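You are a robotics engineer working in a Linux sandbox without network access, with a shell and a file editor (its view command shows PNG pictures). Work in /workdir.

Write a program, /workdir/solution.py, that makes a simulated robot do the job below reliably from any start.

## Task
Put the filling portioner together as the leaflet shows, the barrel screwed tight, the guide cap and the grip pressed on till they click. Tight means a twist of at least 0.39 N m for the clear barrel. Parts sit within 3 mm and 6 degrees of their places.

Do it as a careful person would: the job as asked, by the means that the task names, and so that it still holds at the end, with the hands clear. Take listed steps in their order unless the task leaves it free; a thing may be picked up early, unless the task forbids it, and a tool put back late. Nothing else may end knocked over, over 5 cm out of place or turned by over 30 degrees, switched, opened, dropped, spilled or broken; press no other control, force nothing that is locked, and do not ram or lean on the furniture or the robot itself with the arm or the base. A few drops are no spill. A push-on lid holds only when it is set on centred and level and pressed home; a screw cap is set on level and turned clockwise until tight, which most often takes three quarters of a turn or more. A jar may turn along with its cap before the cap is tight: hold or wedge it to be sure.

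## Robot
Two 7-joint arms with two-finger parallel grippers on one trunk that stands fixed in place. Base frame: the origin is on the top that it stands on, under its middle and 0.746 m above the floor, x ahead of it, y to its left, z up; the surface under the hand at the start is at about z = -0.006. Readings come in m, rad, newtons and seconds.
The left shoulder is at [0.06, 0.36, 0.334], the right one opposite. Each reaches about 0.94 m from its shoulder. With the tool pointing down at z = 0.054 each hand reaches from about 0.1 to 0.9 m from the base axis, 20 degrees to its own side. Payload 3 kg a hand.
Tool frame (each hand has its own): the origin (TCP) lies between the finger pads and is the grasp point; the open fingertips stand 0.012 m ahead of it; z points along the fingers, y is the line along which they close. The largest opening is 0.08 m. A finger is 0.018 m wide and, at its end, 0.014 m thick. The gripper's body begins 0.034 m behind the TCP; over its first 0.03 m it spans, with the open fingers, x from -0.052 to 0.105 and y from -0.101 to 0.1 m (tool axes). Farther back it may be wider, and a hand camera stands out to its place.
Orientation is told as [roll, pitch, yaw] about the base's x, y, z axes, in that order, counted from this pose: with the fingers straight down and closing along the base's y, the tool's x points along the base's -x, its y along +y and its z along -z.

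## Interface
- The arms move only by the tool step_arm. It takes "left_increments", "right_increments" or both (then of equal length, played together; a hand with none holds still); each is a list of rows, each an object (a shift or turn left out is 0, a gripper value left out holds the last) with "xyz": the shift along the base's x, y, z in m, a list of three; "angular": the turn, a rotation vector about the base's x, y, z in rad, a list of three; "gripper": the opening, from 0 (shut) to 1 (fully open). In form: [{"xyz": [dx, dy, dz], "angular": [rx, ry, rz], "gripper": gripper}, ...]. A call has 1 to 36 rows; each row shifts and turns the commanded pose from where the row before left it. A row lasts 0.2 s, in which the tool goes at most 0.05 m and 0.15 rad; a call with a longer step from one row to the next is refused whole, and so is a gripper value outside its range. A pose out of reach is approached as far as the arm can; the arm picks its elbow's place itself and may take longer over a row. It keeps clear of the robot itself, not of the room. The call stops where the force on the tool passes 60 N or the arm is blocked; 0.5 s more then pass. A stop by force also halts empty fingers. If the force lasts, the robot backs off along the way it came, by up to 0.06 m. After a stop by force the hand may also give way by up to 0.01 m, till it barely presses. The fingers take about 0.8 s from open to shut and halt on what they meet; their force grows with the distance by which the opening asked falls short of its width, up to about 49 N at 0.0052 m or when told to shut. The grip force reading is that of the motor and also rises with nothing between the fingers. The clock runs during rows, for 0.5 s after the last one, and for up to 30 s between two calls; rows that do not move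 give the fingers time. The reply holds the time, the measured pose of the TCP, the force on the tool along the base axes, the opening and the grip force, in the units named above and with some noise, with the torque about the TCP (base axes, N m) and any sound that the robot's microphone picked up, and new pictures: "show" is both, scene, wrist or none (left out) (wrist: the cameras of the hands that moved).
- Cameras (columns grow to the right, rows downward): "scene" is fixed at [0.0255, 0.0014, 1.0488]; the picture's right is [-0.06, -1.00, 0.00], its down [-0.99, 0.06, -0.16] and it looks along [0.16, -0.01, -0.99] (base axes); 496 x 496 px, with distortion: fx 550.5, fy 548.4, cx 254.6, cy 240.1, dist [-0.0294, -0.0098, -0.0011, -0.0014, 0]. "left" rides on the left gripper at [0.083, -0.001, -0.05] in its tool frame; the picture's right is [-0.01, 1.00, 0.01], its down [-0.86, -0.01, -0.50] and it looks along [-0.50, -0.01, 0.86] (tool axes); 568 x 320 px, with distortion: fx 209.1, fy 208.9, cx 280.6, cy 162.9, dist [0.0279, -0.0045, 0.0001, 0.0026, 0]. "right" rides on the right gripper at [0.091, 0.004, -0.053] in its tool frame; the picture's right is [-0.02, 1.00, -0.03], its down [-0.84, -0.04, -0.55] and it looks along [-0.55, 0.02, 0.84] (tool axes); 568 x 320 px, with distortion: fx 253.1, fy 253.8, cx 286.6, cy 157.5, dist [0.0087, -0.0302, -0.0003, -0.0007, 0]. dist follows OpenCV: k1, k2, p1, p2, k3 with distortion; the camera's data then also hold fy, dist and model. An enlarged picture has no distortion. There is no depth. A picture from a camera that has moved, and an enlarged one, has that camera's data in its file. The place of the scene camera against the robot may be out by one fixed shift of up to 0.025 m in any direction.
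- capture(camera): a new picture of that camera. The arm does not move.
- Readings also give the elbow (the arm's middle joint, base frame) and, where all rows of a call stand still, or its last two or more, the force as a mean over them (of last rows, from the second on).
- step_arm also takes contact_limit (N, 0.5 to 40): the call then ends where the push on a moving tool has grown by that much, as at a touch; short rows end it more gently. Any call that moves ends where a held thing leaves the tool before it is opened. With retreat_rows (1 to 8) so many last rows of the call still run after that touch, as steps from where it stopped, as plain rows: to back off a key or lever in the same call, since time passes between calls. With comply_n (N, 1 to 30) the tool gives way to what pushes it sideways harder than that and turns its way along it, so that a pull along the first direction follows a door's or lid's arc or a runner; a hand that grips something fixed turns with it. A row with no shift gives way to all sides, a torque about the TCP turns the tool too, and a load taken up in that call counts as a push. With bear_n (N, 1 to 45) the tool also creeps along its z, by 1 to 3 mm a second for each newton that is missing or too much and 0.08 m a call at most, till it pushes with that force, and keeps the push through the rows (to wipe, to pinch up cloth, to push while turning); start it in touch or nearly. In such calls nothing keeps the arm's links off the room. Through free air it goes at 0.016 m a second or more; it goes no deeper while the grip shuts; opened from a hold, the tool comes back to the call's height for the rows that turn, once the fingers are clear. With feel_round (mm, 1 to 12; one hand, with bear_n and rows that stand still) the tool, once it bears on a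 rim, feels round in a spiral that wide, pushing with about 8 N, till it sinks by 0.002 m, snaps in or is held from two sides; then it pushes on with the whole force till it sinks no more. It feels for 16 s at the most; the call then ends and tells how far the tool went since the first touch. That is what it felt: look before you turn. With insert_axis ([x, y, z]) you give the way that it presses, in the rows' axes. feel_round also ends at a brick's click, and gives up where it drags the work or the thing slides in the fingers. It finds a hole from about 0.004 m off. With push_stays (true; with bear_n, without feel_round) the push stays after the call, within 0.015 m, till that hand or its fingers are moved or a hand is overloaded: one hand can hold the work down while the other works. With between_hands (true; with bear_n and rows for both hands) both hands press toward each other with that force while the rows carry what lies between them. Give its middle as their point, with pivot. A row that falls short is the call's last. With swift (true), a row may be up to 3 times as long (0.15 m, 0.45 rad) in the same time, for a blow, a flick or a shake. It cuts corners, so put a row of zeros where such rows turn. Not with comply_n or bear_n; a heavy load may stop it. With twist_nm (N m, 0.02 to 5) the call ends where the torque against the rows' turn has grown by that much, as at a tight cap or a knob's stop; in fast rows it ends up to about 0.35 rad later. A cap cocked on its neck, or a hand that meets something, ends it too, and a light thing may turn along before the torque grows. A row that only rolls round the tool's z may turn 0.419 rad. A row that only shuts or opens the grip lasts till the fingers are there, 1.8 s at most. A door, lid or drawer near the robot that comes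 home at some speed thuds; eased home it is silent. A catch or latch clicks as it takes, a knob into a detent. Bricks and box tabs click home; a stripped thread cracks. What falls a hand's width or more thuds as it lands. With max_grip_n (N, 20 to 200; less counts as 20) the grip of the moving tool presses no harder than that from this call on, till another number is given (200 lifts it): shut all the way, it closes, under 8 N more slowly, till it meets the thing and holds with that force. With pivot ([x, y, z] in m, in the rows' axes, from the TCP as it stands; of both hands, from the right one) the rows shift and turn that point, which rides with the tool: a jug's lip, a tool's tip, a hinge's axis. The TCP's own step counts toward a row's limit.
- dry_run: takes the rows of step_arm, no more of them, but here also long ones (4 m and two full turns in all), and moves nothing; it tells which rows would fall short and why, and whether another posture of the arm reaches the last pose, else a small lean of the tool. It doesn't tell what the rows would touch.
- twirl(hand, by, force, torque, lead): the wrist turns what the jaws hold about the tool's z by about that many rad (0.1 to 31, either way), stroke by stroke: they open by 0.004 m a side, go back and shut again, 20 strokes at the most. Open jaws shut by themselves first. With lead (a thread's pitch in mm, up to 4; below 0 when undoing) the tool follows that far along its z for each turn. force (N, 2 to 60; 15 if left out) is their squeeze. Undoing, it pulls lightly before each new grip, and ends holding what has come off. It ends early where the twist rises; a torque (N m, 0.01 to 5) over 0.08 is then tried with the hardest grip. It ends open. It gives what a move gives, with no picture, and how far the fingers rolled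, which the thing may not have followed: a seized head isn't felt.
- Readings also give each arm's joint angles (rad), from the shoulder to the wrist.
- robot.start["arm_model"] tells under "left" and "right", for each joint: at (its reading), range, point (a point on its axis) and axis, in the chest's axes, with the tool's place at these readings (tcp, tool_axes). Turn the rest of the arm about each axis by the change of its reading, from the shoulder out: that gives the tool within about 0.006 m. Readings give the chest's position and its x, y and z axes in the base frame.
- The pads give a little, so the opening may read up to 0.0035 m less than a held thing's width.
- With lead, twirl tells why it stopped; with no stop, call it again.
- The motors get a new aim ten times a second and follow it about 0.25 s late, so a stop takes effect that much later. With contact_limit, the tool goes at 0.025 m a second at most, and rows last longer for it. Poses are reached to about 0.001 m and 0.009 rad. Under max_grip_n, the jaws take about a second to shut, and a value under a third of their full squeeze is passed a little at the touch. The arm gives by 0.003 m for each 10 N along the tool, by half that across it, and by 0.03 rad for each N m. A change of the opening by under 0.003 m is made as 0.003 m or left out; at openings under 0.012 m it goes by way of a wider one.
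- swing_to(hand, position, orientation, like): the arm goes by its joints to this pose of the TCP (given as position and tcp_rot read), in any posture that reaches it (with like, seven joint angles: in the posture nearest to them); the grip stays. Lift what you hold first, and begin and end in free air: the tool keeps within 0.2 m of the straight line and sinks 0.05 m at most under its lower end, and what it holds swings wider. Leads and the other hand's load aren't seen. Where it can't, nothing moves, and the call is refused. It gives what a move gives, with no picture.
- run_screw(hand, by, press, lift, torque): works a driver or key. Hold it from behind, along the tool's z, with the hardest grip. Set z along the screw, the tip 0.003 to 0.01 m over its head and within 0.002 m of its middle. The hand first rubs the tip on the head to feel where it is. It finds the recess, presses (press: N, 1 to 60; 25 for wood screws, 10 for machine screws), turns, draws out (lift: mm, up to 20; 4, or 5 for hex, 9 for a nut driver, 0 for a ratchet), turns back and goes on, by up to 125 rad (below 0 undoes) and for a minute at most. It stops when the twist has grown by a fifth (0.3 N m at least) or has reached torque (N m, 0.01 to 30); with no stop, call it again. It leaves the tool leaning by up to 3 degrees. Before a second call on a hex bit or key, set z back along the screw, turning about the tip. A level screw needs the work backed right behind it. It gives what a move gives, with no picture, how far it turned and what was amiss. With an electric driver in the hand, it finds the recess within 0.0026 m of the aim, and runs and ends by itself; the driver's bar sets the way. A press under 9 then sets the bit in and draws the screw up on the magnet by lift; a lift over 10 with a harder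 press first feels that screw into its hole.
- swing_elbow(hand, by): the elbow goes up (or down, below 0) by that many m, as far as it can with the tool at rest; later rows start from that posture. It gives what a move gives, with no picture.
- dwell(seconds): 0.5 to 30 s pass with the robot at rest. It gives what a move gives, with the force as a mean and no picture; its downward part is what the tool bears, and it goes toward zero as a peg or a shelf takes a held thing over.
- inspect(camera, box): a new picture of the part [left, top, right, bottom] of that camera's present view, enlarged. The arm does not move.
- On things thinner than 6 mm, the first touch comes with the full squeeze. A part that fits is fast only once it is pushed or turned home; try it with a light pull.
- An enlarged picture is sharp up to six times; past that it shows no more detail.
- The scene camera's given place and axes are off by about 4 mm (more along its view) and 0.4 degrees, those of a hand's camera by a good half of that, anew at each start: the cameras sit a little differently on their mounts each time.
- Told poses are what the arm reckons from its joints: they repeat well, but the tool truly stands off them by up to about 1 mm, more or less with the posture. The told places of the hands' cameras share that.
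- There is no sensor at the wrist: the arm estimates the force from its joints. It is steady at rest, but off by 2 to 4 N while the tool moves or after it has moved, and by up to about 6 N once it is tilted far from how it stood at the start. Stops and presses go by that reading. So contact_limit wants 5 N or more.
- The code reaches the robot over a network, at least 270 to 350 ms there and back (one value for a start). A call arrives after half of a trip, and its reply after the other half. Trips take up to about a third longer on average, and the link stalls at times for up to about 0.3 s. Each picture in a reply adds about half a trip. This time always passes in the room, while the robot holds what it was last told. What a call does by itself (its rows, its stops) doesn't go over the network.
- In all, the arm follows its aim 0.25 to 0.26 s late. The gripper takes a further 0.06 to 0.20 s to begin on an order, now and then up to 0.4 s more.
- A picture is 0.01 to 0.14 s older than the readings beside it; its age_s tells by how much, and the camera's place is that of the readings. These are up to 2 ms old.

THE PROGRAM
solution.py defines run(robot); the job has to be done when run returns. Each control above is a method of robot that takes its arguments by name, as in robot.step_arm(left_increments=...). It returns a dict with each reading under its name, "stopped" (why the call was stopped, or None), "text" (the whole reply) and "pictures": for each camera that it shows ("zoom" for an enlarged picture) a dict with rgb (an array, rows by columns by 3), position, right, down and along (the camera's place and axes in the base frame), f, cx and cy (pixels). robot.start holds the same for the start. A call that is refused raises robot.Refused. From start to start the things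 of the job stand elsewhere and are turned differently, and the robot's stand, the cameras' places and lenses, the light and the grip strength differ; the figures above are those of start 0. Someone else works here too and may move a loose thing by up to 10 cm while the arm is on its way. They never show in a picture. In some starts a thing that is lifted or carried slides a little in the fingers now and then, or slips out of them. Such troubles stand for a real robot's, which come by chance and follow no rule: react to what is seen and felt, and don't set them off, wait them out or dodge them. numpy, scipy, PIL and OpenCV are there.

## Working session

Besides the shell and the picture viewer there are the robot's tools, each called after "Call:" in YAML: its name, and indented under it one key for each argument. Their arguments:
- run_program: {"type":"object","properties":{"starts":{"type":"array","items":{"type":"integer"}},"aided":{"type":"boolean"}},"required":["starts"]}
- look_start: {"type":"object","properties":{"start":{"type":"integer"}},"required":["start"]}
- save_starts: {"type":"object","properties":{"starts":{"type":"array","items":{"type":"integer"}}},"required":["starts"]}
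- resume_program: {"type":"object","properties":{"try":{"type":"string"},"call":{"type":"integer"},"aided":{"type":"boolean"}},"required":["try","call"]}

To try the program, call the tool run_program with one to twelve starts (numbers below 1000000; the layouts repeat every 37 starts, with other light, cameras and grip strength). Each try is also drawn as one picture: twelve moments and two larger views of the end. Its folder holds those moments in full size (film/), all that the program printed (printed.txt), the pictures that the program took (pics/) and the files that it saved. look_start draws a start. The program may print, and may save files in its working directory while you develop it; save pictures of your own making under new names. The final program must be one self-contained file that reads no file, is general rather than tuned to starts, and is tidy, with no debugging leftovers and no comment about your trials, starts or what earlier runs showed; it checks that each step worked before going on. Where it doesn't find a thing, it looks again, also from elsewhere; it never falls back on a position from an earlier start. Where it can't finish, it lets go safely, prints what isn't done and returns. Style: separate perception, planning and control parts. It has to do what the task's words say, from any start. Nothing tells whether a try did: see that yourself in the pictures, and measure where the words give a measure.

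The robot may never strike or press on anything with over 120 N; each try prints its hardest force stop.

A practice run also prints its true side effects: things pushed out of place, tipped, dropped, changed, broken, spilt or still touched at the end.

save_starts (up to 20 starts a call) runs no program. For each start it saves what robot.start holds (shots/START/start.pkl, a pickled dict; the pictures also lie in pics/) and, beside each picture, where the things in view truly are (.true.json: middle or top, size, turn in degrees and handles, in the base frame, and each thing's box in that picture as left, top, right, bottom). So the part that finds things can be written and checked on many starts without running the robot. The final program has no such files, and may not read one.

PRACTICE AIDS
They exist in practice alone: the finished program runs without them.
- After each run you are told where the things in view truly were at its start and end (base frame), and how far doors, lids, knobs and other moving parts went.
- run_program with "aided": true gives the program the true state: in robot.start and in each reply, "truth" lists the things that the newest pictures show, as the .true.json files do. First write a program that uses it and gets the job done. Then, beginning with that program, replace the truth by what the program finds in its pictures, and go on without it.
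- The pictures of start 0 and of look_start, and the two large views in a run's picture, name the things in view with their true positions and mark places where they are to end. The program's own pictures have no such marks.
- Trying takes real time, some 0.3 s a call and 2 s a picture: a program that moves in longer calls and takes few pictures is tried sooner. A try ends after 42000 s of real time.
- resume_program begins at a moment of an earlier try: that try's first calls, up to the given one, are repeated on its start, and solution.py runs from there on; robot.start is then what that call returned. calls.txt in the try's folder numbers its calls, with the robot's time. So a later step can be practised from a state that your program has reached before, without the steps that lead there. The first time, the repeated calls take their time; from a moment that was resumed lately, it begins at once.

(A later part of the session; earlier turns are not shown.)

```bash
cd /workdir && for r in 053_start2001 058_start2006 059_start2007; do echo $r; tail -8 runs/$r/calls.txt; ls runs/$r/film runs/$r/pics | tr '\n' ' '; echo; done; cat src/38_world.py; sed -n 1,200p src/45_space.py
```

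```text
053_start2001
405 719.3 s inspect
406 723.3 s swing_to
407 725.2 s dwell
408 725.4 s capture
409 729.2 s swing_to
410 730.4 s step_arm
411 730.7 s capture
412 731.1 s inspect
runs/053_start2001/film: 00_0s.png 01_26s.png 02_63s.png 03_99s.png 04_141s.png 05_178s.png 06_247s.png 07_307s.png 08_437s.png 09_546s.png 10_712s.png 11_731s.png  runs/053_start2001/pics: 458_scene.json 458_scene.png 461_left.json 461_left.png 462_zoom.json 462_zoom.png 
058_start2006
422 811.8 s inspect
423 814.9 s swing_to
424 816.8 s dwell
425 817.1 s capture
426 820.7 s swing_to
427 822.5 s step_arm
428 822.9 s capture
429 823.4 s inspect
runs/058_start2006/film: 00_0s.png 01_42s.png 02_64s.png 03_117s.png 04_150s.png 05_221s.png 06_279s.png 07_387s.png 08_477s.png 09_660s.png 10_773s.png 11_824s.png  runs/058_start2006/pics: 476_scene.json 476_scene.png 479_left.json 479_left.png 480_zoom.json 480_zoom.png 
059_start2007
522 1133.9 s inspect
523 1136.7 s swing_to
524 1138.7 s dwell
525 1139.2 s capture
526 1143.0 s swing_to
527 1144.9 s step_arm
528 1145.2 s capture
529 1145.8 s inspect
runs/059_start2007/film: 00_0s.png 01_45s.png 02_94s.png 03_141s.png 04_204s.png 05_294s.png 06_373s.png 07_515s.png 08_712s.png 09_908s.png 10_1066s.png 11_1146s.png  runs/059_start2007/pics: 580_scene.json 580_scene.png 583_left.json 583_left.png 584_zoom.json 584_zoom.png 

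class World:
    """What is known of the table: the loose parts, the stand with what is on it, and all else.

    All parts share one scale and stand on one level; each close look improves both.
    Doubtful are the parts that may have been tipped over.
    """

    def __init__(self):
        self.level, self.level_error = -4 * MM, 5 * MM
        self.scale, self.scale_error = 1.0, 0.02
        self.surroundings = Surroundings(level=self.level)
        self.loose, self.doubtful, self.ruled_out = {}, set(), []
        self.stack = []

    @property
    def bodies(self):
        return [*self.stack, *self.loose.values()]

    @property
    def top(self):
        return max(body.top for body in self.stack)

    def on_stack(self, shape):
        return self.stack[1 + PARTS.index(shape)]

    def seat(self, step, above=0.0):
        stand = self.stack[0]
        return Body(step.shape, Pose(stand.on_axis(step.seat + above), np.eye(3)), stand.scale)

    def room_for(self, shape, points):
        """How far points are from the table's border and from all things but one part."""
        return np.min([body.distance(points) for body in self.bodies if body.shape is not shape]
                      + [self.surroundings.to_clutter(points), self.surroundings.to_border(points)], 0)

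    def move_stack(self, before, after):
        """Shifts and sizes the whole stack as one of its bodies was."""
        growth = after.scale / before.scale
        self.stack = [Body(body.shape, Pose(after.pose.p + growth * (body.pose.p - before.pose.p), body.pose.R), after.scale)
                      for body in self.stack]

    def _handicap(self, body):
        """Counts against a place where something else stood before, or where a close look didn't find this part."""
        looks = sum(was.shape is body.shape and np.linalg.norm(was.middle - body.middle) < 0.025 for was in self.ruled_out)
        return 0.15 * (looks + (self.surroundings.to_clutter(body.middle[None])[0] < 2 * MM))

    def take_in(self, overviews):
        """Finds the things anew in some wide pictures, keeping those that haven't moved."""
        stand = assign(candidates([STAND], overviews, self.level, self.scale)).get(STAND)
        if stand and not self.stack:
            self.scale = stand.scale / 1.025
            self.stack = [replace(stand, scale=self.scale)]
            self.loose = assign(candidates(PARTS, overviews, self.level, self.scale), self.stack)
        elif stand and np.linalg.norm(stand.pose.p - self.stack[0].pose.p) > 8 * MM:
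            self.stack = [body.moved(stand.pose @ self.stack[0].pose.inverse()) for body in self.stack]
        options = [(score, body) for body in self.loose.values() if (score := likeness(body, overviews)) > FAINT]
        self.loose = {body.shape: body for score, body in options if score > CLEAR and body.shape not in self.doubtful}
        missing = [shape for shape in PARTS[len(self.stack[1:]):] if shape not in self.loose]
        options += candidates(missing, overviews, self.level, self.scale, any_tilt=True)
        self.loose |= assign([(score - self._handicap(body), body) for score, body in options], self.bodies)
        self.doubtful.update(missing)
        self.surroundings = Surroundings(overviews, self.level, self.bodies)

    def _on_table(self, body):
        body = replace(body, scale=self.scale)
        return replace(body, pose=body.pose.shifted((self.level - body.bottom) * UP))

    def _rests_on_table(self, body):
        return abs(body.bottom - self.level) < 3 * self.level_error + MM and not on_plate(*body.points.T[:2]).any()

    def confirm(self, body):
        self.loose[body.shape] = self._on_table(body) if self._rests_on_table(body) else body
        self.doubtful.discard(body.shape)

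    def learn(self, body):
        """Takes in the close measurement of a loose part. One that rests on something else says nothing of the table."""
        self.loose[body.shape] = body
        if not self._rests_on_table(body):
            return
        trust = self.level_error ** 2 / (self.level_error ** 2 + (0.8 * MM) ** 2)
        self.level = self.surroundings.level = self.level + trust * (body.bottom - self.level)
        self.scale += trust * (body.scale - self.scale)
        self.level_error = max(self.level_error * np.sqrt(1 - trust), 0.5 * MM)
        self.scale_error = max(self.scale_error * np.sqrt(1 - trust), 0.003)
        self.loose = {shape: self._on_table(body) for shape, body in self.loose.items()}
        self.move_stack(self.stack[0], self._on_table(self.stack[0]))

# ======================================================================================
# Planning: free space and routes
# ======================================================================================

PARKED = np.array([0.0, -0.5, 0.0, 1.6, 0.0, 2.0, 0.0])

# Balls (x, y, z, radius in mm) round the right arm's base and links, from its shoulder with all joints at zero.
BASE_BALLS = [(0, 0, -300, 88), (0, 0, -240, 82), (-70, 0, -290, 90)]
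LINK_BALLS = [[(0, -80, 0, 60), (0, -30, 0, 60), (0, 0, -70, 60), (0, 0, -120, 62), (0, 0, -170, 62)],
              [(0, 30, 0, 60), (0, 80, 0, 60), (0, 20, 65, 60), (0, 0, 120, 60), (0, 0, 170, 60)],
              [(0, 0, 216, 60), (20, 15, 260, 55), (80, 60, 316, 55), (80, 20, 316, 55)],
              [(2, 0, 411, 60), (82, -20, 316, 55), (82, -60, 316, 55), (25, -20, 365, 55)],
              [(0, 55, 700, 60), (0, 75, 700, 60), (0, 0, 480, 60), (0, 35, 525, 55), (0, 65, 570, 42), (0, 90, 630, 40)],
              [(0, 0, 700, 52), (-80, 0, 710, 52), (-80, 0, 665, 54)],
              [(-88, 0, 770, 50), (-88, -60, 787, 32), (-88, 45, 787, 25)]]
# Balls in the tool frame: round the hand's back, its body and its camera, and round its palm.
HAND_BALLS = [(-34, 0, -70, 24), *((0, y, -84, 33) for y in range(-72, 73, 36)),
              (58, 0, -90, 18), (86, -8, -72, 23), (86, 8, -72, 23)]
PALM_BALLS = [(0, y, -57, 24) for y in range(-81, 82, 27)]
POLE_BALLS = [(-6, 0, 0, 38), (-8, 0, 40, 40), (-28, 0, 85, 38)] + [(-60, 0, z, 35) for z in range(130, 1100, 40)]


def balls(rows):
    return np.array(rows, float) * MM


def points_as_balls(points):
    return np.c_[points, np.zeros(len(points))]


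class Figure:
    """The balls that cover one arm, its hand and what that holds."""

    def __init__(self, arm, gap, load=None):
        mirror = [1, -np.sign(arm.shoulder[1]), 1, 1]
        self.arm = arm
        self.base = balls(BASE_BALLS) * mirror + np.r_[arm.shoulder, 0]
        links = [balls(rows) * mirror + np.r_[arm.shoulder, 0] for rows in LINK_BALLS]
        jaws = [box_corners(box) for box in finger_boxes(gap)]
        if load is not None:
            jaws += [load.outward(piece[::2]) for piece in load.shape.pieces]
        jaws = np.r_[balls(PALM_BALLS), points_as_balls(np.unique(np.concatenate(jaws).round(3), axis=0))]
        self.on_tool = np.r_[balls(HAND_BALLS), jaws]
        links[6] = np.r_[links[6], np.c_[arm.tool.outward(self.on_tool[:, :3]), self.on_tool[:, 3]]]
        self.link = np.repeat(np.arange(7), [len(rows) for rows in links])
        self.at_zero, self.radii = np.concatenate(links)[:, :3], np.concatenate(links)[:, 3]
        self.jaw_count = len(jaws)

    def centres(self, postures):
        R, t = self.arm.links(postures)
        return np.einsum("nbij,bj->nbi", R[:, self.link], self.at_zero) + t[:, self.link]

    def standing(self, posture):
        """All the balls that have some size, at one posture."""
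        return np.r_[self.base, np.c_[self.centres([posture])[0], self.radii][self.radii > 0]]


class Space:
    """Tells how much room one arm has. The jaws and their load may touch the bodies named as work.

    The robot keeps some way from itself. Other things may at worst be brushed.
    """

    KEPT, KEPT_FOLDED, BRUSH = 19 * MM, 35 * MM, 3 * MM

    def __init__(self, figure, other_arm, surroundings, bodies, work=()):
        self.figure, self.arm, self.surroundings, self.bodies, self.work = figure, figure.arm, surroundings, bodies, work
        self.fixed = np.r_[other_arm, balls(POLE_BALLS)]
        self.own = np.r_[figure.base, [np.r_[self.arm.shoulder - drop * UP, 0.065] for drop in (0.07, 0.12, 0.17)]]

    @staticmethod
    def _to_balls(centres, others):
        return (cdist(centres.reshape(-1, 3), others[:, :3]) - others[:, 3]).min(1).reshape(centres.shape[:2])

    def _gaps(self, centres, radii):
        """For each row of balls, ending with the tool's: the room to the table and the room to all else."""
        tool = np.s_[:, -len(self.figure.on_tool):]
        room = np.minimum(self.surroundings.to_walls(centres), self.surroundings.to_clutter(centres))
        for body in (*self.bodies, *self.work):
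            near = np.linalg.norm(centres - body.middle, axis=-1) < 0.17 + radii
            if any(body is piece for piece in self.work):
                near[:, -self.figure.jaw_count:] = False
            if near.any():
                room[near] = np.minimum(room[near], body.distance(centres[near]))
        to_robot = self._to_balls(centres, self.fixed)
        to_robot[tool] = np.minimum(to_robot[tool], self._to_balls(centres[tool], self.own))
        room = np.minimum(room + self.BRUSH, to_robot - self.KEPT) - 1.1 * radii
        floor = np.where(on_plate(centres[..., 0], centres[..., 1]), PLATE_TOP, self.surroundings.level)
        return np.min(centres[..., 2] - floor - 1.15 * radii, 1), room.min(1)

    def tool_room(self, poses):
        on_tool = self.figure.on_tool
        return self._gaps(np.array([pose.outward(on_tool[:, :3]) for pose in poses]), on_tool[:, 3])

    def room(self, postures):
        centres, radii, link = self.figure.centres(postures), self.figure.radii, self.figure.link
        to_table, to_rest = self._gaps(centres, radii)
        upper, lower = link < 3, (link > 4) & (radii > 0)
        apart = np.linalg.norm(centres[:, upper, None] - centres[:, None, lower], axis=-1)
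        return to_table, np.minimum(to_rest, np.min(apart - radii[upper, None] - radii[lower], (1, 2)) - self.KEPT_FOLDED)


class Router:
    """Finds a way between two postures that keeps some room to everything; near its ends less will do."""

    def __init__(self, space, start, goal, room):
        self.space, self.ends, self.room = space, np.array([start, goal]), room
        self.room_at_ends = np.minimum(*space.room(self.ends))

    def _advance(self, start, end):
        """The farthest posture that is freely reached on the straight way in joint space."""
        rough = self.space.figure.centres(np.linspace(start, end, 5))
        length = np.linalg.norm(np.diff(rough, axis=0), axis=-1).max(1).sum()
        way = np.linspace(start, end, int(length / 0.02) + 2)
        for first in range(1, len(way), 12):
            part = way[first:first + 12]
            wanted = np.minimum(np.min(self.room_at_ends + 0.04 * cdist(part, self.ends), 1) - 3 * MM, self.room)
            tight = np.minimum(*self.space.room(part)) < wanted
            if tight.any():
                return way[max(first + tight.argmax() - 2, 0)]
        return end

    def _grow(self, ways, aim):
        way = min(ways, key=lambda way: np.linalg.norm(way[-1] - aim))
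        ways.append(way + [self._advance(way[-1], aim)])
        return ways[-1][-1]

    def _sapling(self, posture):
        """A tree that begins with the way straight up."""
        arm, ways = self.space.arm, [[posture]]
        while len(ways) < 6 and (path := arm.follow(posture, [arm.pose(posture).shifted(0.05 * UP)])) is not None:
            posture = self._grow(ways, path[0])
        return ways

    def _shortened(self, way):
        route, ahead = way[:1], way[1:]
        while ahead:
            k = next((k for k in range(len(ahead) - 1, 0, -1) if self._advance(route[-1], ahead[k]) is ahead[k]), 0)
            route, ahead = route + [ahead[k]], ahead[k + 1:]
        for k, share in itertools.product(list(range(1, len(route) - 1)) * 2, (0.6, 0.3, 0.15)):
            via = route[k] + share * ((route[k - 1] + route[k + 1]) / 2 - route[k])
            if self._advance(route[k - 1], via) is via and self._advance(route[k + 1], via) is via:
                route[k] = via
        return route[1:]

    def route(self, tries):
        """The postures to swing through, the goal last, or None. Two trees of ways grow from the ends till they meet."""
        start, goal = self.ends
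        if self._advance(start, goal) is goal:
            return [goal]
        random, trees = np.random.default_rng(0), (self._sapling(start), self._sapling(goal))
        for k in range(tries):
            share, lift, scatter = random.random(3)
            aim = start + np.clip(1.8 * share - 0.4, 0, 1) * (goal - start)
            aim += lift * (PARKED - aim) * [0, 1, 1, 1, 1, 1, 0] + scatter * min(k / 30, 1) * random.normal(size=7)
            reached = self._grow(trees[k % 2], aim.clip(*(self.space.arm.limits + [0.12, -0.12]).T))
            if self._grow(trees[1 - k % 2], reached) is reached:
                return self._shortened(trees[0][-1] + trees[1][-1][-2::-1])
        return None


def plan_route(space, start, goal):
    routes = (Router(space, start, goal, room).route(tries) for room, tries in ((0.03, 150), (0.018, 300), (0.009, 2500)))
    return next(filter(None, routes), None)
```

View /workdir/runs/059_start2007/film.png

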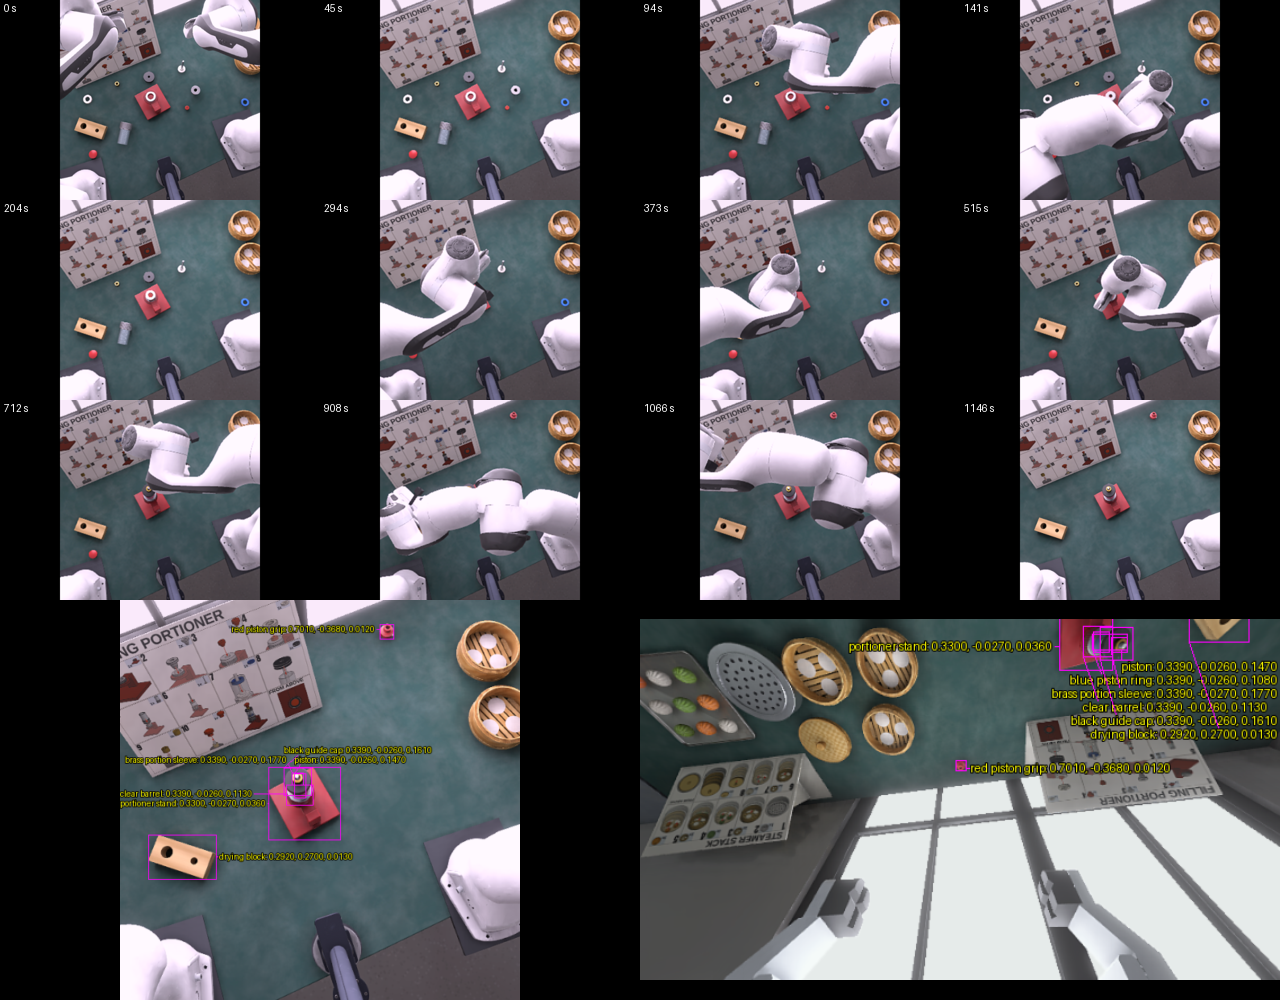

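```bash
cd /workdir && cp /tmp/final_v1.py solution.py && python3 - <<'E'
import glob
for s in range(2000,2012):
    a,b=sorted(glob.glob(f'runs/*_start{s}'))[:2]
    A=[l.split() for l in open(a+'/calls.txt')];B=[l.split() for l in open(b+'/calls.txt')]
    d=[(x[0],x[1],y[1]) for x,y in zip(A,B) if abs(float(x[1])-float(y[1]))>0.15]
    print(s,'first time difference',d[:1],'last',A[-1][1],B[len(A)-1][1])
E
cat tmp/grid.py; grep -n "SLEEVE" src/10_parts.py; ls runs/050_start2006/pics/*zoom.png | tail -3;  ls runs/050_start2006/film runs/058_start2006/film
```

```text
2000 first time difference [] last 862.7 862.7
2001 first time difference [('72', '147.4', '147.0')] last 720.4 723.3
2002 first time difference [] last 684.5 684.5
2003 first time difference [('348', '708.9', '708.2')] last 783.9 782.5
2004 first time difference [] last 723.7 723.7
2005 first time difference [] last 705.9 705.9
2006 first time difference [('299', '617.2', '616.6')] last 817.8 814.9
2007 first time difference [('237', '505.7', '505.0')] last 1144.1 1136.7
2008 first time difference [] last 1019.3 1019.3
2009 first time difference [] last 995.7 995.7
2010 first time difference [] last 820.0 820.0
2011 first time difference [] last 983.8 983.8
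import sys
from PIL import Image, ImageDraw
out=sys.argv[1]; cols=int(sys.argv[2]); sc=float(sys.argv[3]); fs=sys.argv[4:]
ims=[Image.open(f).convert('RGB') for f in fs]
ims=[i.resize((int(i.width*sc),int(i.height*sc)),Image.LANCZOS) for i in ims]
w=max(i.width for i in ims);h=max(i.height for i in ims)
rows=(len(ims)+cols-1)//cols
G=Image.new('RGB',(w*cols,h*rows))
d=ImageDraw.Draw(G)
for k,i in enumerate(ims):
    G.paste(i,(w*(k%cols),h*(k//cols))); d.text((w*(k%cols)+3,h*(k//cols)+3),fs[k].split('/')[-1][:-4],fill=(255,255,0))
G.save(out)
201:SLEEVE = Shape("brass portion sleeve", "yellow", [0, 90],
205:PARTS = (NOZZLE, VALVE, SEAL, BARREL, PISTON, RING, CAP, SLEEVE, GRIP)
234:         Step(SLEEVE, 182 * MM, 11 * MM, 3 * MM),
runs/050_start2006/pics/462_zoom.png
runs/050_start2006/pics/464_zoom.png
runs/050_start2006/pics/473_zoom.png
runs/050_start2006/film:
00_0s.png
01_26s.png
02_64s.png
03_103s.png
04_150s.png
05_190s.png
06_279s.png
07_347s.png
08_477s.png
09_592s.png
10_768s.png
11_818s.png

runs/058_start2006/film:
00_0s.png
01_42s.png
02_64s.png
03_117s.png
04_150s.png
05_221s.png
06_279s.png
07_387s.png
08_477s.png
09_660s.png
10_773s.png
11_824s.png
```

```bash
cd /workdir && cat src/10_parts.py
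```

```text
# ======================================================================================
# Part models
# ======================================================================================

class Shape:
    """A solid of revolution at its nominal size, perhaps with some blocks beside it.

    The outline is (radius, height) in mm, anticlockwise round its section; a block is two opposite corners.
    tilts are the angles from the vertical, in degrees, at which it can rest on a table, the usual one first.
    """

    def __init__(self, name, colour, tilts, outline, blocks=()):
        self.name, self.colour, self.tilts = name, colour, np.radians(tilts)
        self.blocks = np.reshape(blocks, (-1, 2, 3)) * MM
        self.starts = np.array(outline, float) * MM
        self.runs = np.roll(self.starts, -1, 0) - self.starts
        self.normals = unit(self.runs[:, ::-1] * [1, -1])
        self.bore, self.radius, self.height = self.starts[:, 0].min(), *self.starts.max(0)
        self.long = self.height > 3 * self.radius
        self.drums = [np.array([start, start + run]) for start, run in zip(self.starts, self.runs) if run[1] > 0]
        ring = np.array([heading(a) for a in np.arange(20) * np.pi / 10])
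        self.pieces = [np.concatenate([r * ring + z * UP for r, z in drum]) for drum in self.drums]
        self.pieces += [box_corners(block) for block in self.blocks]
        self.bulk = np.average([d[:, 1].mean() for d in self.drums],
                               weights=[np.ptp(d[:, 1]) * d[:, 0].mean() ** 2 for d in self.drums])

    def distance(self, points):
        """From each point to the solid with its holes filled; below zero inside."""
        radial = np.hypot(points[..., 0], points[..., 1])
        gaps = [np.stack([radial - d[:, 0].max(), abs(points[..., 2] - d[:, 1].mean()) - np.ptp(d[:, 1]) / 2], -1)
                for d in self.drums]
        gaps += [abs(points - block.mean(0)) - np.ptp(block, 0) / 2 for block in self.blocks]
        return np.min([np.linalg.norm(np.maximum(g, 0), axis=-1) + np.minimum(g.max(-1), 0) for g in gaps], 0)

    def edges(self, eye):
        """Points on the rims and on the contour as seen from the eye, their tangents and weights."""
        distance, bearing = np.hypot(*eye[:2]), np.arctan2(eye[1], eye[0])
        points, tangents, weights = [], [], []
        for i, ((r, z), run, normal) in enumerate(zip(self.starts, self.runs, self.normals)):
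            if r > 0:
                a = np.linspace(0, 2 * np.pi, int(30 + 2500 * r), endpoint=False)
                sight = np.c_[distance * np.cos(a - bearing) - r, np.full(len(a), eye[2] - z)]
                facing = (sight @ self.normals[[i - 1, i]].T > 0).sum(1)
                convex = run @ self.normals[i - 1] < 0
                a, facing = a[facing >= 2 - convex], facing[facing >= 2 - convex]
                points.append(np.c_[r * np.cos(a), r * np.sin(a), np.full(len(a), z)])
                tangents.append(np.c_[-np.sin(a), np.cos(a), np.zeros(len(a))])
                weights.append(np.where(facing == 1, 1.0, 0.4))
            reach = normal[0] * r - normal[1] * (eye[2] - z)
            count = int(np.linalg.norm(run) / (1.5 * MM))
            if count and r + run[0] / 2 > 0 and abs(reach) < abs(normal[0]) * distance:
                radii, heights = ([r, z] + np.outer((np.arange(count) + 0.5) / count, run)).T
                for a in bearing + np.array([1, -1]) * np.arccos(reach / (normal[0] * distance)):
                    points.append(np.c_[radii * np.cos(a), radii * np.sin(a), heights])
                    tangents.append(np.tile(unit(run[0] * heading(a) + run[1] * UP), (count, 1)))
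                    weights.append(np.ones(count))
        return np.concatenate(points), np.concatenate(tangents), np.concatenate(weights)

    def hides(self, points, eye):
        """Whether the solid stands between each point and the eye."""
        way = unit(eye - points)[:, None]
        start = points[:, None]
        outward, upward = self.normals.T
        level = np.sum(self.normals * self.starts, 1) - upward * start[..., 2]
        climb = upward * way[..., 2]
        a = outward ** 2 * np.sum(way[..., :2] ** 2, -1) - climb ** 2
        b = outward ** 2 * np.sum(way[..., :2] * start[..., :2], -1) + level * climb
        c = outward ** 2 * np.sum(start[..., :2] ** 2, -1) - level ** 2
        square = np.where(abs(outward) < 1e-6, 0.0, b * b - a * c)
        hidden = np.zeros(len(points), bool)
        for sign in (1, -1):
            t = (sign * np.sqrt(np.maximum(square, 0)) - b) / (a + 1e-12)
            hit = start + t[..., None] * way
            offset = np.stack([np.hypot(hit[..., 0], hit[..., 1]), hit[..., 2]], -1) - self.starts
            share = np.sum(offset * self.runs, -1) / np.sum(self.runs ** 2, 1)
            on_face = (abs(np.sum(offset * self.normals, -1)) < 1e-6) & (share > 0) & (share < 1)
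            hidden |= np.any((square >= 0) & (t > 0.2 * MM) & on_face, 1)
        return hidden


class Wire:
    """Straight edges, each given by its two ends in mm, that hide nothing."""

    height = 0.0

    def __init__(self, lines):
        share = np.linspace(0.1, 0.9, 12)[:, None]
        lines = np.array(lines) * MM
        self.points = np.concatenate([a + share * (b - a) for a, b in lines])
        self.tangents = np.repeat(unit(lines[:, 1] - lines[:, 0]), len(share), 0)

    def edges(self, eye):
        return self.points, self.tangents, np.ones(len(self.points))

    def hides(self, points, eye):
        return np.zeros(len(points), bool)


@dataclass(frozen=True)
class Body:
    """A shape at its true size in some frame. The pose's origin is the middle of its underside."""
    shape: Shape
    pose: Pose
    scale: float

    def outward(self, points):
        return self.pose.outward(np.asarray(points) * self.scale)

    def inward(self, points):
        return (points - self.pose.p) @ self.pose.R / self.scale

    def on_axis(self, height):
        return self.outward(height * UP)

    def distance(self, points):
        return self.scale * self.shape.distance(self.inward(points))

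    def moved(self, by):
        return replace(self, pose=by @ self.pose)

    @property
    def axis(self):
        return self.pose.R[:, 2]

    @property
    def middle(self):
        return self.on_axis(self.shape.height / 2)

    @property
    def top(self):
        return self.on_axis(self.shape.height)[2]

    @property
    def points(self):
        """Points all round its turned surface."""
        return self.outward(np.concatenate(self.shape.pieces[:len(self.shape.drums)]))

    @property
    def bottom(self):
        return min(self.outward(piece)[:, 2].min() for piece in self.shape.pieces)

    @property
    def tilt(self):
        return angle_between(self.axis, UP)

    @property
    def yaw(self):
        return np.arctan2(self.axis[1], self.axis[0])

    @property
    def lying(self):
        return abs(self.axis[2]) < 0.9

    @property
    def flat(self):
        return self.shape.height < 0.6 * self.shape.radius and not self.lying


def resting(shape, place, level, scale, tilt=0.0, yaw=0.0):
    """A body on the table, with its bulk over the given place."""
    R = turn(yaw * UP) @ turn([0.0, tilt, 0.0])
    lowest = min((piece @ R[2]).min() for piece in shape.pieces)
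    return Body(shape, Pose(np.r_[place[:2] - scale * shape.bulk * R[:2, 2], level - scale * lowest], R), scale)


def distinct_yaws(shape, tilt, count):
    """The headings that are worth trying for a shape that rests at some tilt."""
    return np.arange(count if len(shape.blocks) or 0.1 < tilt < 3.0 else 1) * 2 * np.pi / count


def finger_boxes(gap):
    """Opposite corners of the boxes that hold the two fingers, in the tool frame."""
    boxes = np.array([[[-9, 0, -6], [9, 15, 12]], [[-10.5, 8, -20], [10.5, 23, -6]], [[-11, 11, -40], [11, 27, -20]]])
    return [(box * MM + [0, gap / 2, 0]) * [1, side, 1] for box in boxes for side in (1, -1)]


FINGER = Wire([[(8.75, 9.3, -6), (8.75, 9.3, 8)], [(8.75, 14.2, -6), (8.75, 14.2, 8)],
               [(8.75, 0, -6), (8.75, 8, -6)], [(-8.75, 0, -6), (-8.75, 8, -6)],
               [(8.75, 0, -6), (-8.75, 0, -6)], [(8.75, 8, -6), (-8.75, 8, -6)],
               [(8.75, 8, -6), (10.25, 15.3, -20)], [(-8.75, 8, -6), (-10.25, 15.3, -20)],
               [(8.75, 15.4, -6), (10.25, 23.1, -20)]])
STAND = Shape("stand", "red", [0],
              [(13.5, 72), (24, 72), (24, 83.1), (23.1, 84), (15, 84), (13.5, 82.4)],
              [[(-65, -60, 0), (65, 80, 12)], [(-18, 30, 12), (18, 68, 72)], [(-32, -32, 60), (32, 32, 72)]])
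NOZZLE = Shape("steel nozzle", "grey", [0, 62.7, 180],
               [(5, 0), (7.3, 0), (13, 18), (13, 30), (22.8, 30), (22.8, 39), (9, 39), (7.35, 37.5), (7.35, 20)])
VALVE = Shape("red valve", "red", [0, 54.8, 90, 180],
              [(0, 0), (4.1, 0), (6.9, 5.6), (6.9, 9), (10.5, 9), (10.5, 16.5), (8.9, 18), (0, 18)])
SEAL = Shape("white seal ring", "white", [0, 90, 180],
             [(13.3, 0), (20, 0), (22.2, 2.2), (22.2, 9.5), (11.1, 9.5), (11.1, 2.2)])
BARREL = Shape("clear barrel", "grey", [93.7, 0],
               [(27, 0), (29.4, 0), (29.4, 33), (24.7, 33), (24.7, 100), (22, 100), (20.6, 98.6), (20.6, 33),
                (12.3, 33), (12.3, 30), (25.2, 30), (25.2, 2.2)])
PISTON = Shape("piston", "white", [0, 98.7],
               [(0, 0), (18.5, 0), (19.8, 1.5), (19.8, 8), (9.7, 8), (9.7, 18), (5, 18), (5, 105), (4, 107), (0, 107)])
RING = Shape("blue piston ring", "blue", [0, 90],
             [(11.65, 0), (18.75, 0), (19.9, 1.25), (19.9, 7.75), (18.75, 9), (11.65, 9), (10.4, 7.75), (10.4, 1.25)])
CAP = Shape("black guide cap", "black", [0, 90, 180],
            [(27, 0), (27.9, 0), (28.4, 0.5), (28.4, 15), (27.4, 16), (5.65, 16), (5.65, 10), (7.6, 8), (25.5, 8), (25.5, 1.5)])
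SLEEVE = Shape("brass portion sleeve", "yellow", [0, 90],
               [(6.75, 0), (10.5, 0), (11, 0.5), (11, 17.5), (10.5, 18), (6.75, 18), (5.5, 16.75), (5.5, 1.25)])
GRIP = Shape("red piston grip", "red", [0, 64.8, 90, 180],
             [(6.9, 0), (11, 0), (11, 12.2), (19, 16.7), (19, 27), (12, 32), (0, 32), (0, 13), (5.3, 13), (5.3, 1.5)])
PARTS = (NOZZLE, VALVE, SEAL, BARREL, PISTON, RING, CAP, SLEEVE, GRIP)


@dataclass(frozen=True)
class Step:
    """One step of the leaflet, with lengths at the nominal size.

    seat: the part's underside over the stand's. radius: where the part is held. tip: how low the fingers reach on it.
    squeeze: the grip's limit in newtons. proud: how far over its seat it rests till it is screwed or clicked home.
    drop: how far over that it is let go. catch: how much higher it may stick while the grip puts it out of round.
    """
    shape: Shape
    seat: float
    radius: float
    tip: float
    squeeze: float = 200.0
    proud: float = 0.0
    drop: float = 0.0
    catch: float = 0.0
    clicks: bool = False


STEPS = (Step(NOZZLE, 54 * MM, 22.8 * MM, 28.5 * MM, drop=2 * MM),
         Step(VALVE, 84 * MM, 10.5 * MM, 7.5 * MM, squeeze=20.0, drop=2 * MM),
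         Step(SEAL, 93 * MM, 22.2 * MM, 1.8 * MM, squeeze=20.0, catch=6 * MM),
         Step(BARREL, 74 * MM, 24.7 * MM, 70 * MM, proud=8 * MM),
         Step(PISTON, 107 * MM, 5 * MM, 82 * MM),
         Step(RING, 115 * MM, 19.9 * MM, 1.8 * MM, squeeze=20.0, drop=57.5 * MM),
         Step(CAP, 166 * MM, 28.4 * MM, 3 * MM, proud=1.5 * MM, clicks=True),
         Step(SLEEVE, 182 * MM, 11 * MM, 3 * MM),
         Step(GRIP, 202 * MM, 19 * MM, 13 * MM, proud=1.5 * MM, clicks=True))
```

```bash
cd /workdir && cat > dev/t_pics.py <<'E'
# contact sheet of an unaided run: the seal check picture and the last picture
import sys,glob,json,numpy as np
from PIL import Image,ImageDraw
runs=sorted(glob.glob('/workdir/runs/%s*'%sys.argv[1])); W=250
G=Image.new('RGB',(W*6,W*((len(runs)+5)//6))); d=ImageDraw.Draw(G)
for k,r in enumerate(runs):
    f=sorted(glob.glob(r+'/pics/*_zoom.png'),key=lambda f:int(f.split('/')[-1].split('_')[0]))[-1]
    i=Image.open(f).convert('RGB'); i.thumbnail((W,W)); G.paste(i,(W*(k%6),W*(k//6))); d.text((W*(k%6)+3,W*(k//6)+3),r[-4:],fill=(255,255,0))
G.save('/workdir/tmp/last.png')
E
python3 dev/t_pics.py 050; python3 - <<'E'
import glob
from PIL import Image,ImageDraw
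fs=sorted(glob.glob('/workdir/runs/050_start2000/pics/*_zoom.png'))[-36:-8];W=180
G=Image.new('RGB',(W*7,W*4)); d=ImageDraw.Draw(G)
for k,f in enumerate(fs):
    i=Image.open(f).convert('RGB'); i.thumbnail((W,W)); G.paste(i,(W*(k%7),W*(k//7))); d.text((W*(k%7)+3,W*(k//7)+3),f.split('/')[-1][:3],fill=(255,255,0))
G.save('/workdir/tmp/sl.png')
E
```

```text
(no output)
```

View /workdir/tmp/last.png

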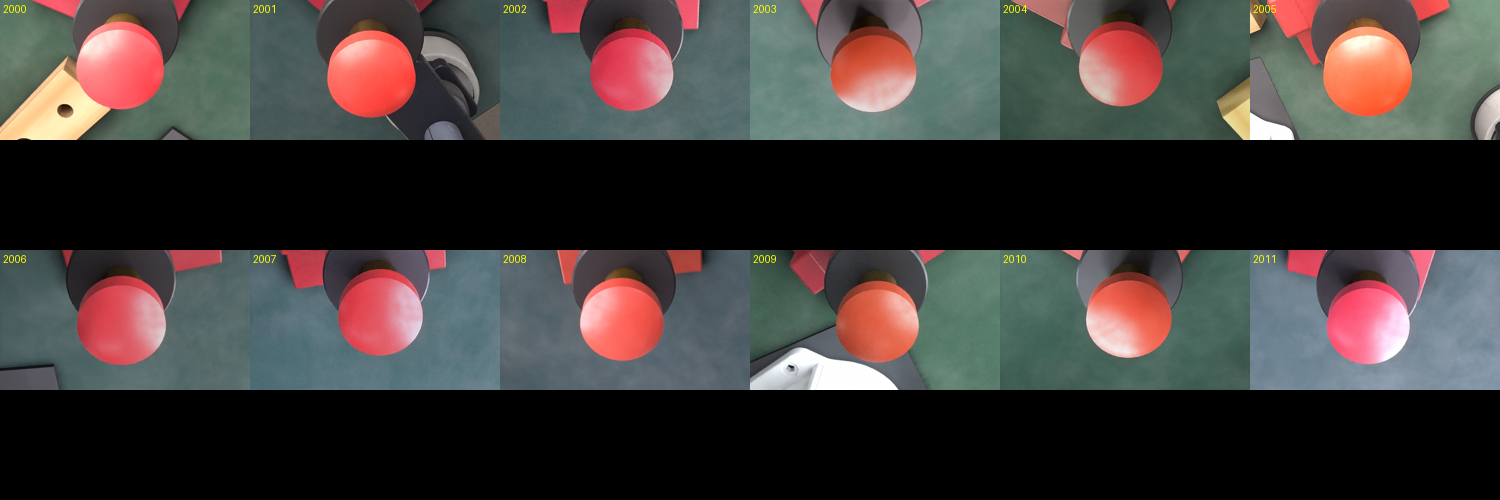

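View /workdir/tmp/sl.png

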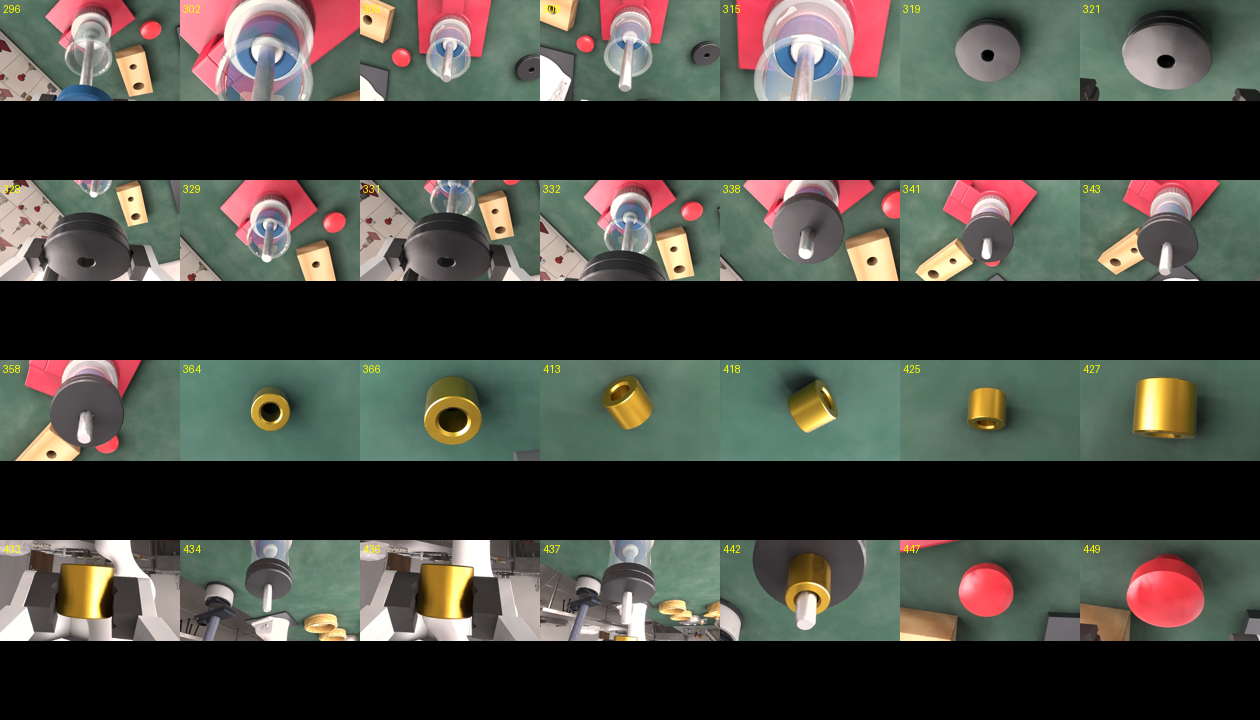

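```bash
cd /workdir && P=runs/050_start2000/pics; python3 tmp/grid.py tmp/sl2.png 2 1 $P/366_zoom.png $P/442_zoom.png $P/413_zoom.png $P/425_zoom.png; python3 -c "
from PIL import Image;print(Image.open('/workdir/tmp/sl2.png').size)"
```

```text
(1136, 638)
```

View /workdir/tmp/sl2.png

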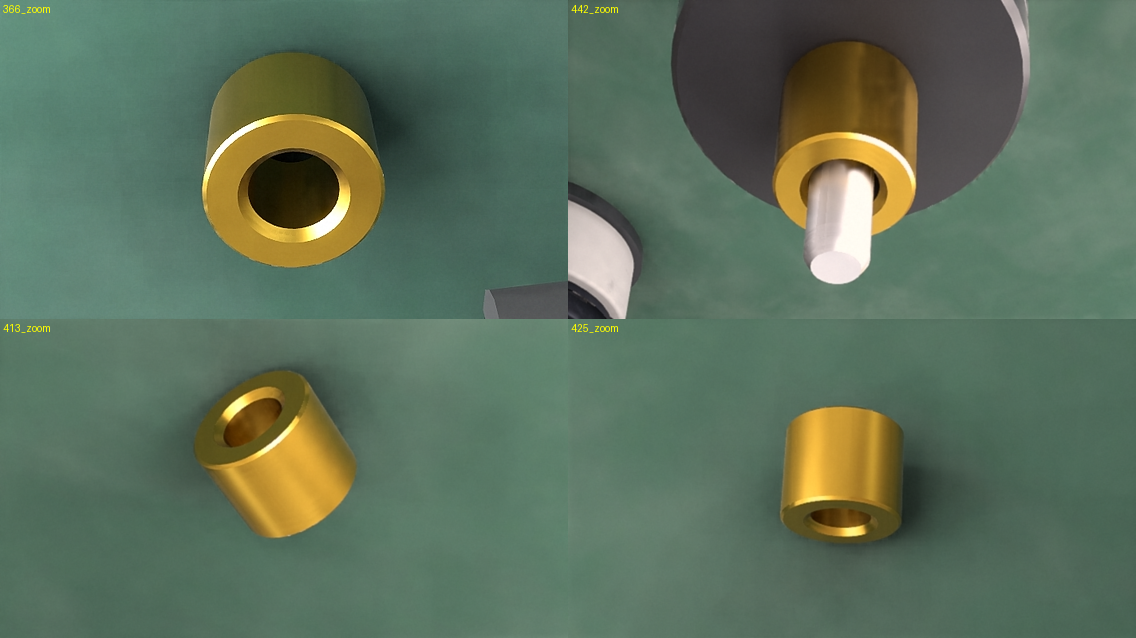

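```bash
cd /workdir && python3 - <<'E'
import glob
from PIL import Image,ImageDraw
W,H=210,120
G=Image.new('RGB',(W*6,H*8)); d=ImageDraw.Draw(G)
for j,s in enumerate((2001,2005)):
  fs=sorted(glob.glob(f'/workdir/runs/050_start{s}/pics/*_zoom.png'))[4:28]
  for k,f in enumerate(fs):
    k+=24*j
    i=Image.open(f).convert('RGB'); i.thumbnail((W,H)); G.paste(i,(W*(k%6),H*(k//6))); d.text((W*(k%6)+3,H*(k//6)+3),f'{s} '+f.split('/')[-1][:3],fill=(255,255,0))
G.save('/workdir/tmp/sl.png')
E
for d in runs/050_start*; do echo "${d: -4} recoveries at: $(grep dwell $d/calls.txt | cut -d' ' -f1 | tr '\n' ' ')"; done
```

```text
2000 recoveries at: 325 
2001 recoveries at: 
2002 recoveries at: 
2003 recoveries at: 
2004 recoveries at: 
2005 recoveries at: 
2006 recoveries at: 247 307 
2007 recoveries at: 320 376 427 
2008 recoveries at: 239 381 434 
2009 recoveries at: 250 414 
2010 recoveries at: 302 
2011 recoveries at: 138 198 199 
```

View /workdir/tmp/sl.png

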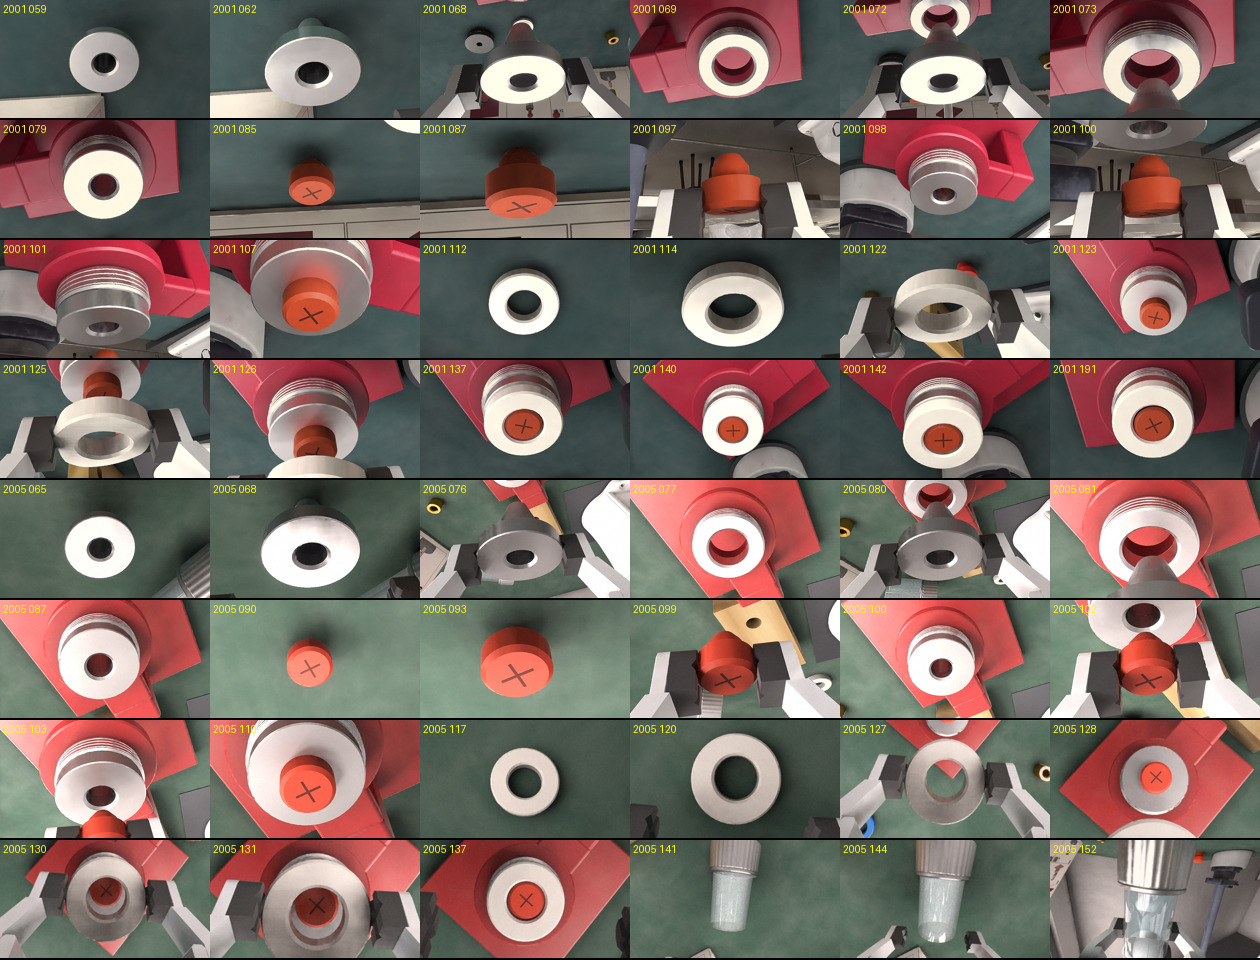

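```bash
cd /workdir && cat src/*.py | cmp - solution.py && echo same
```

```text
same
```

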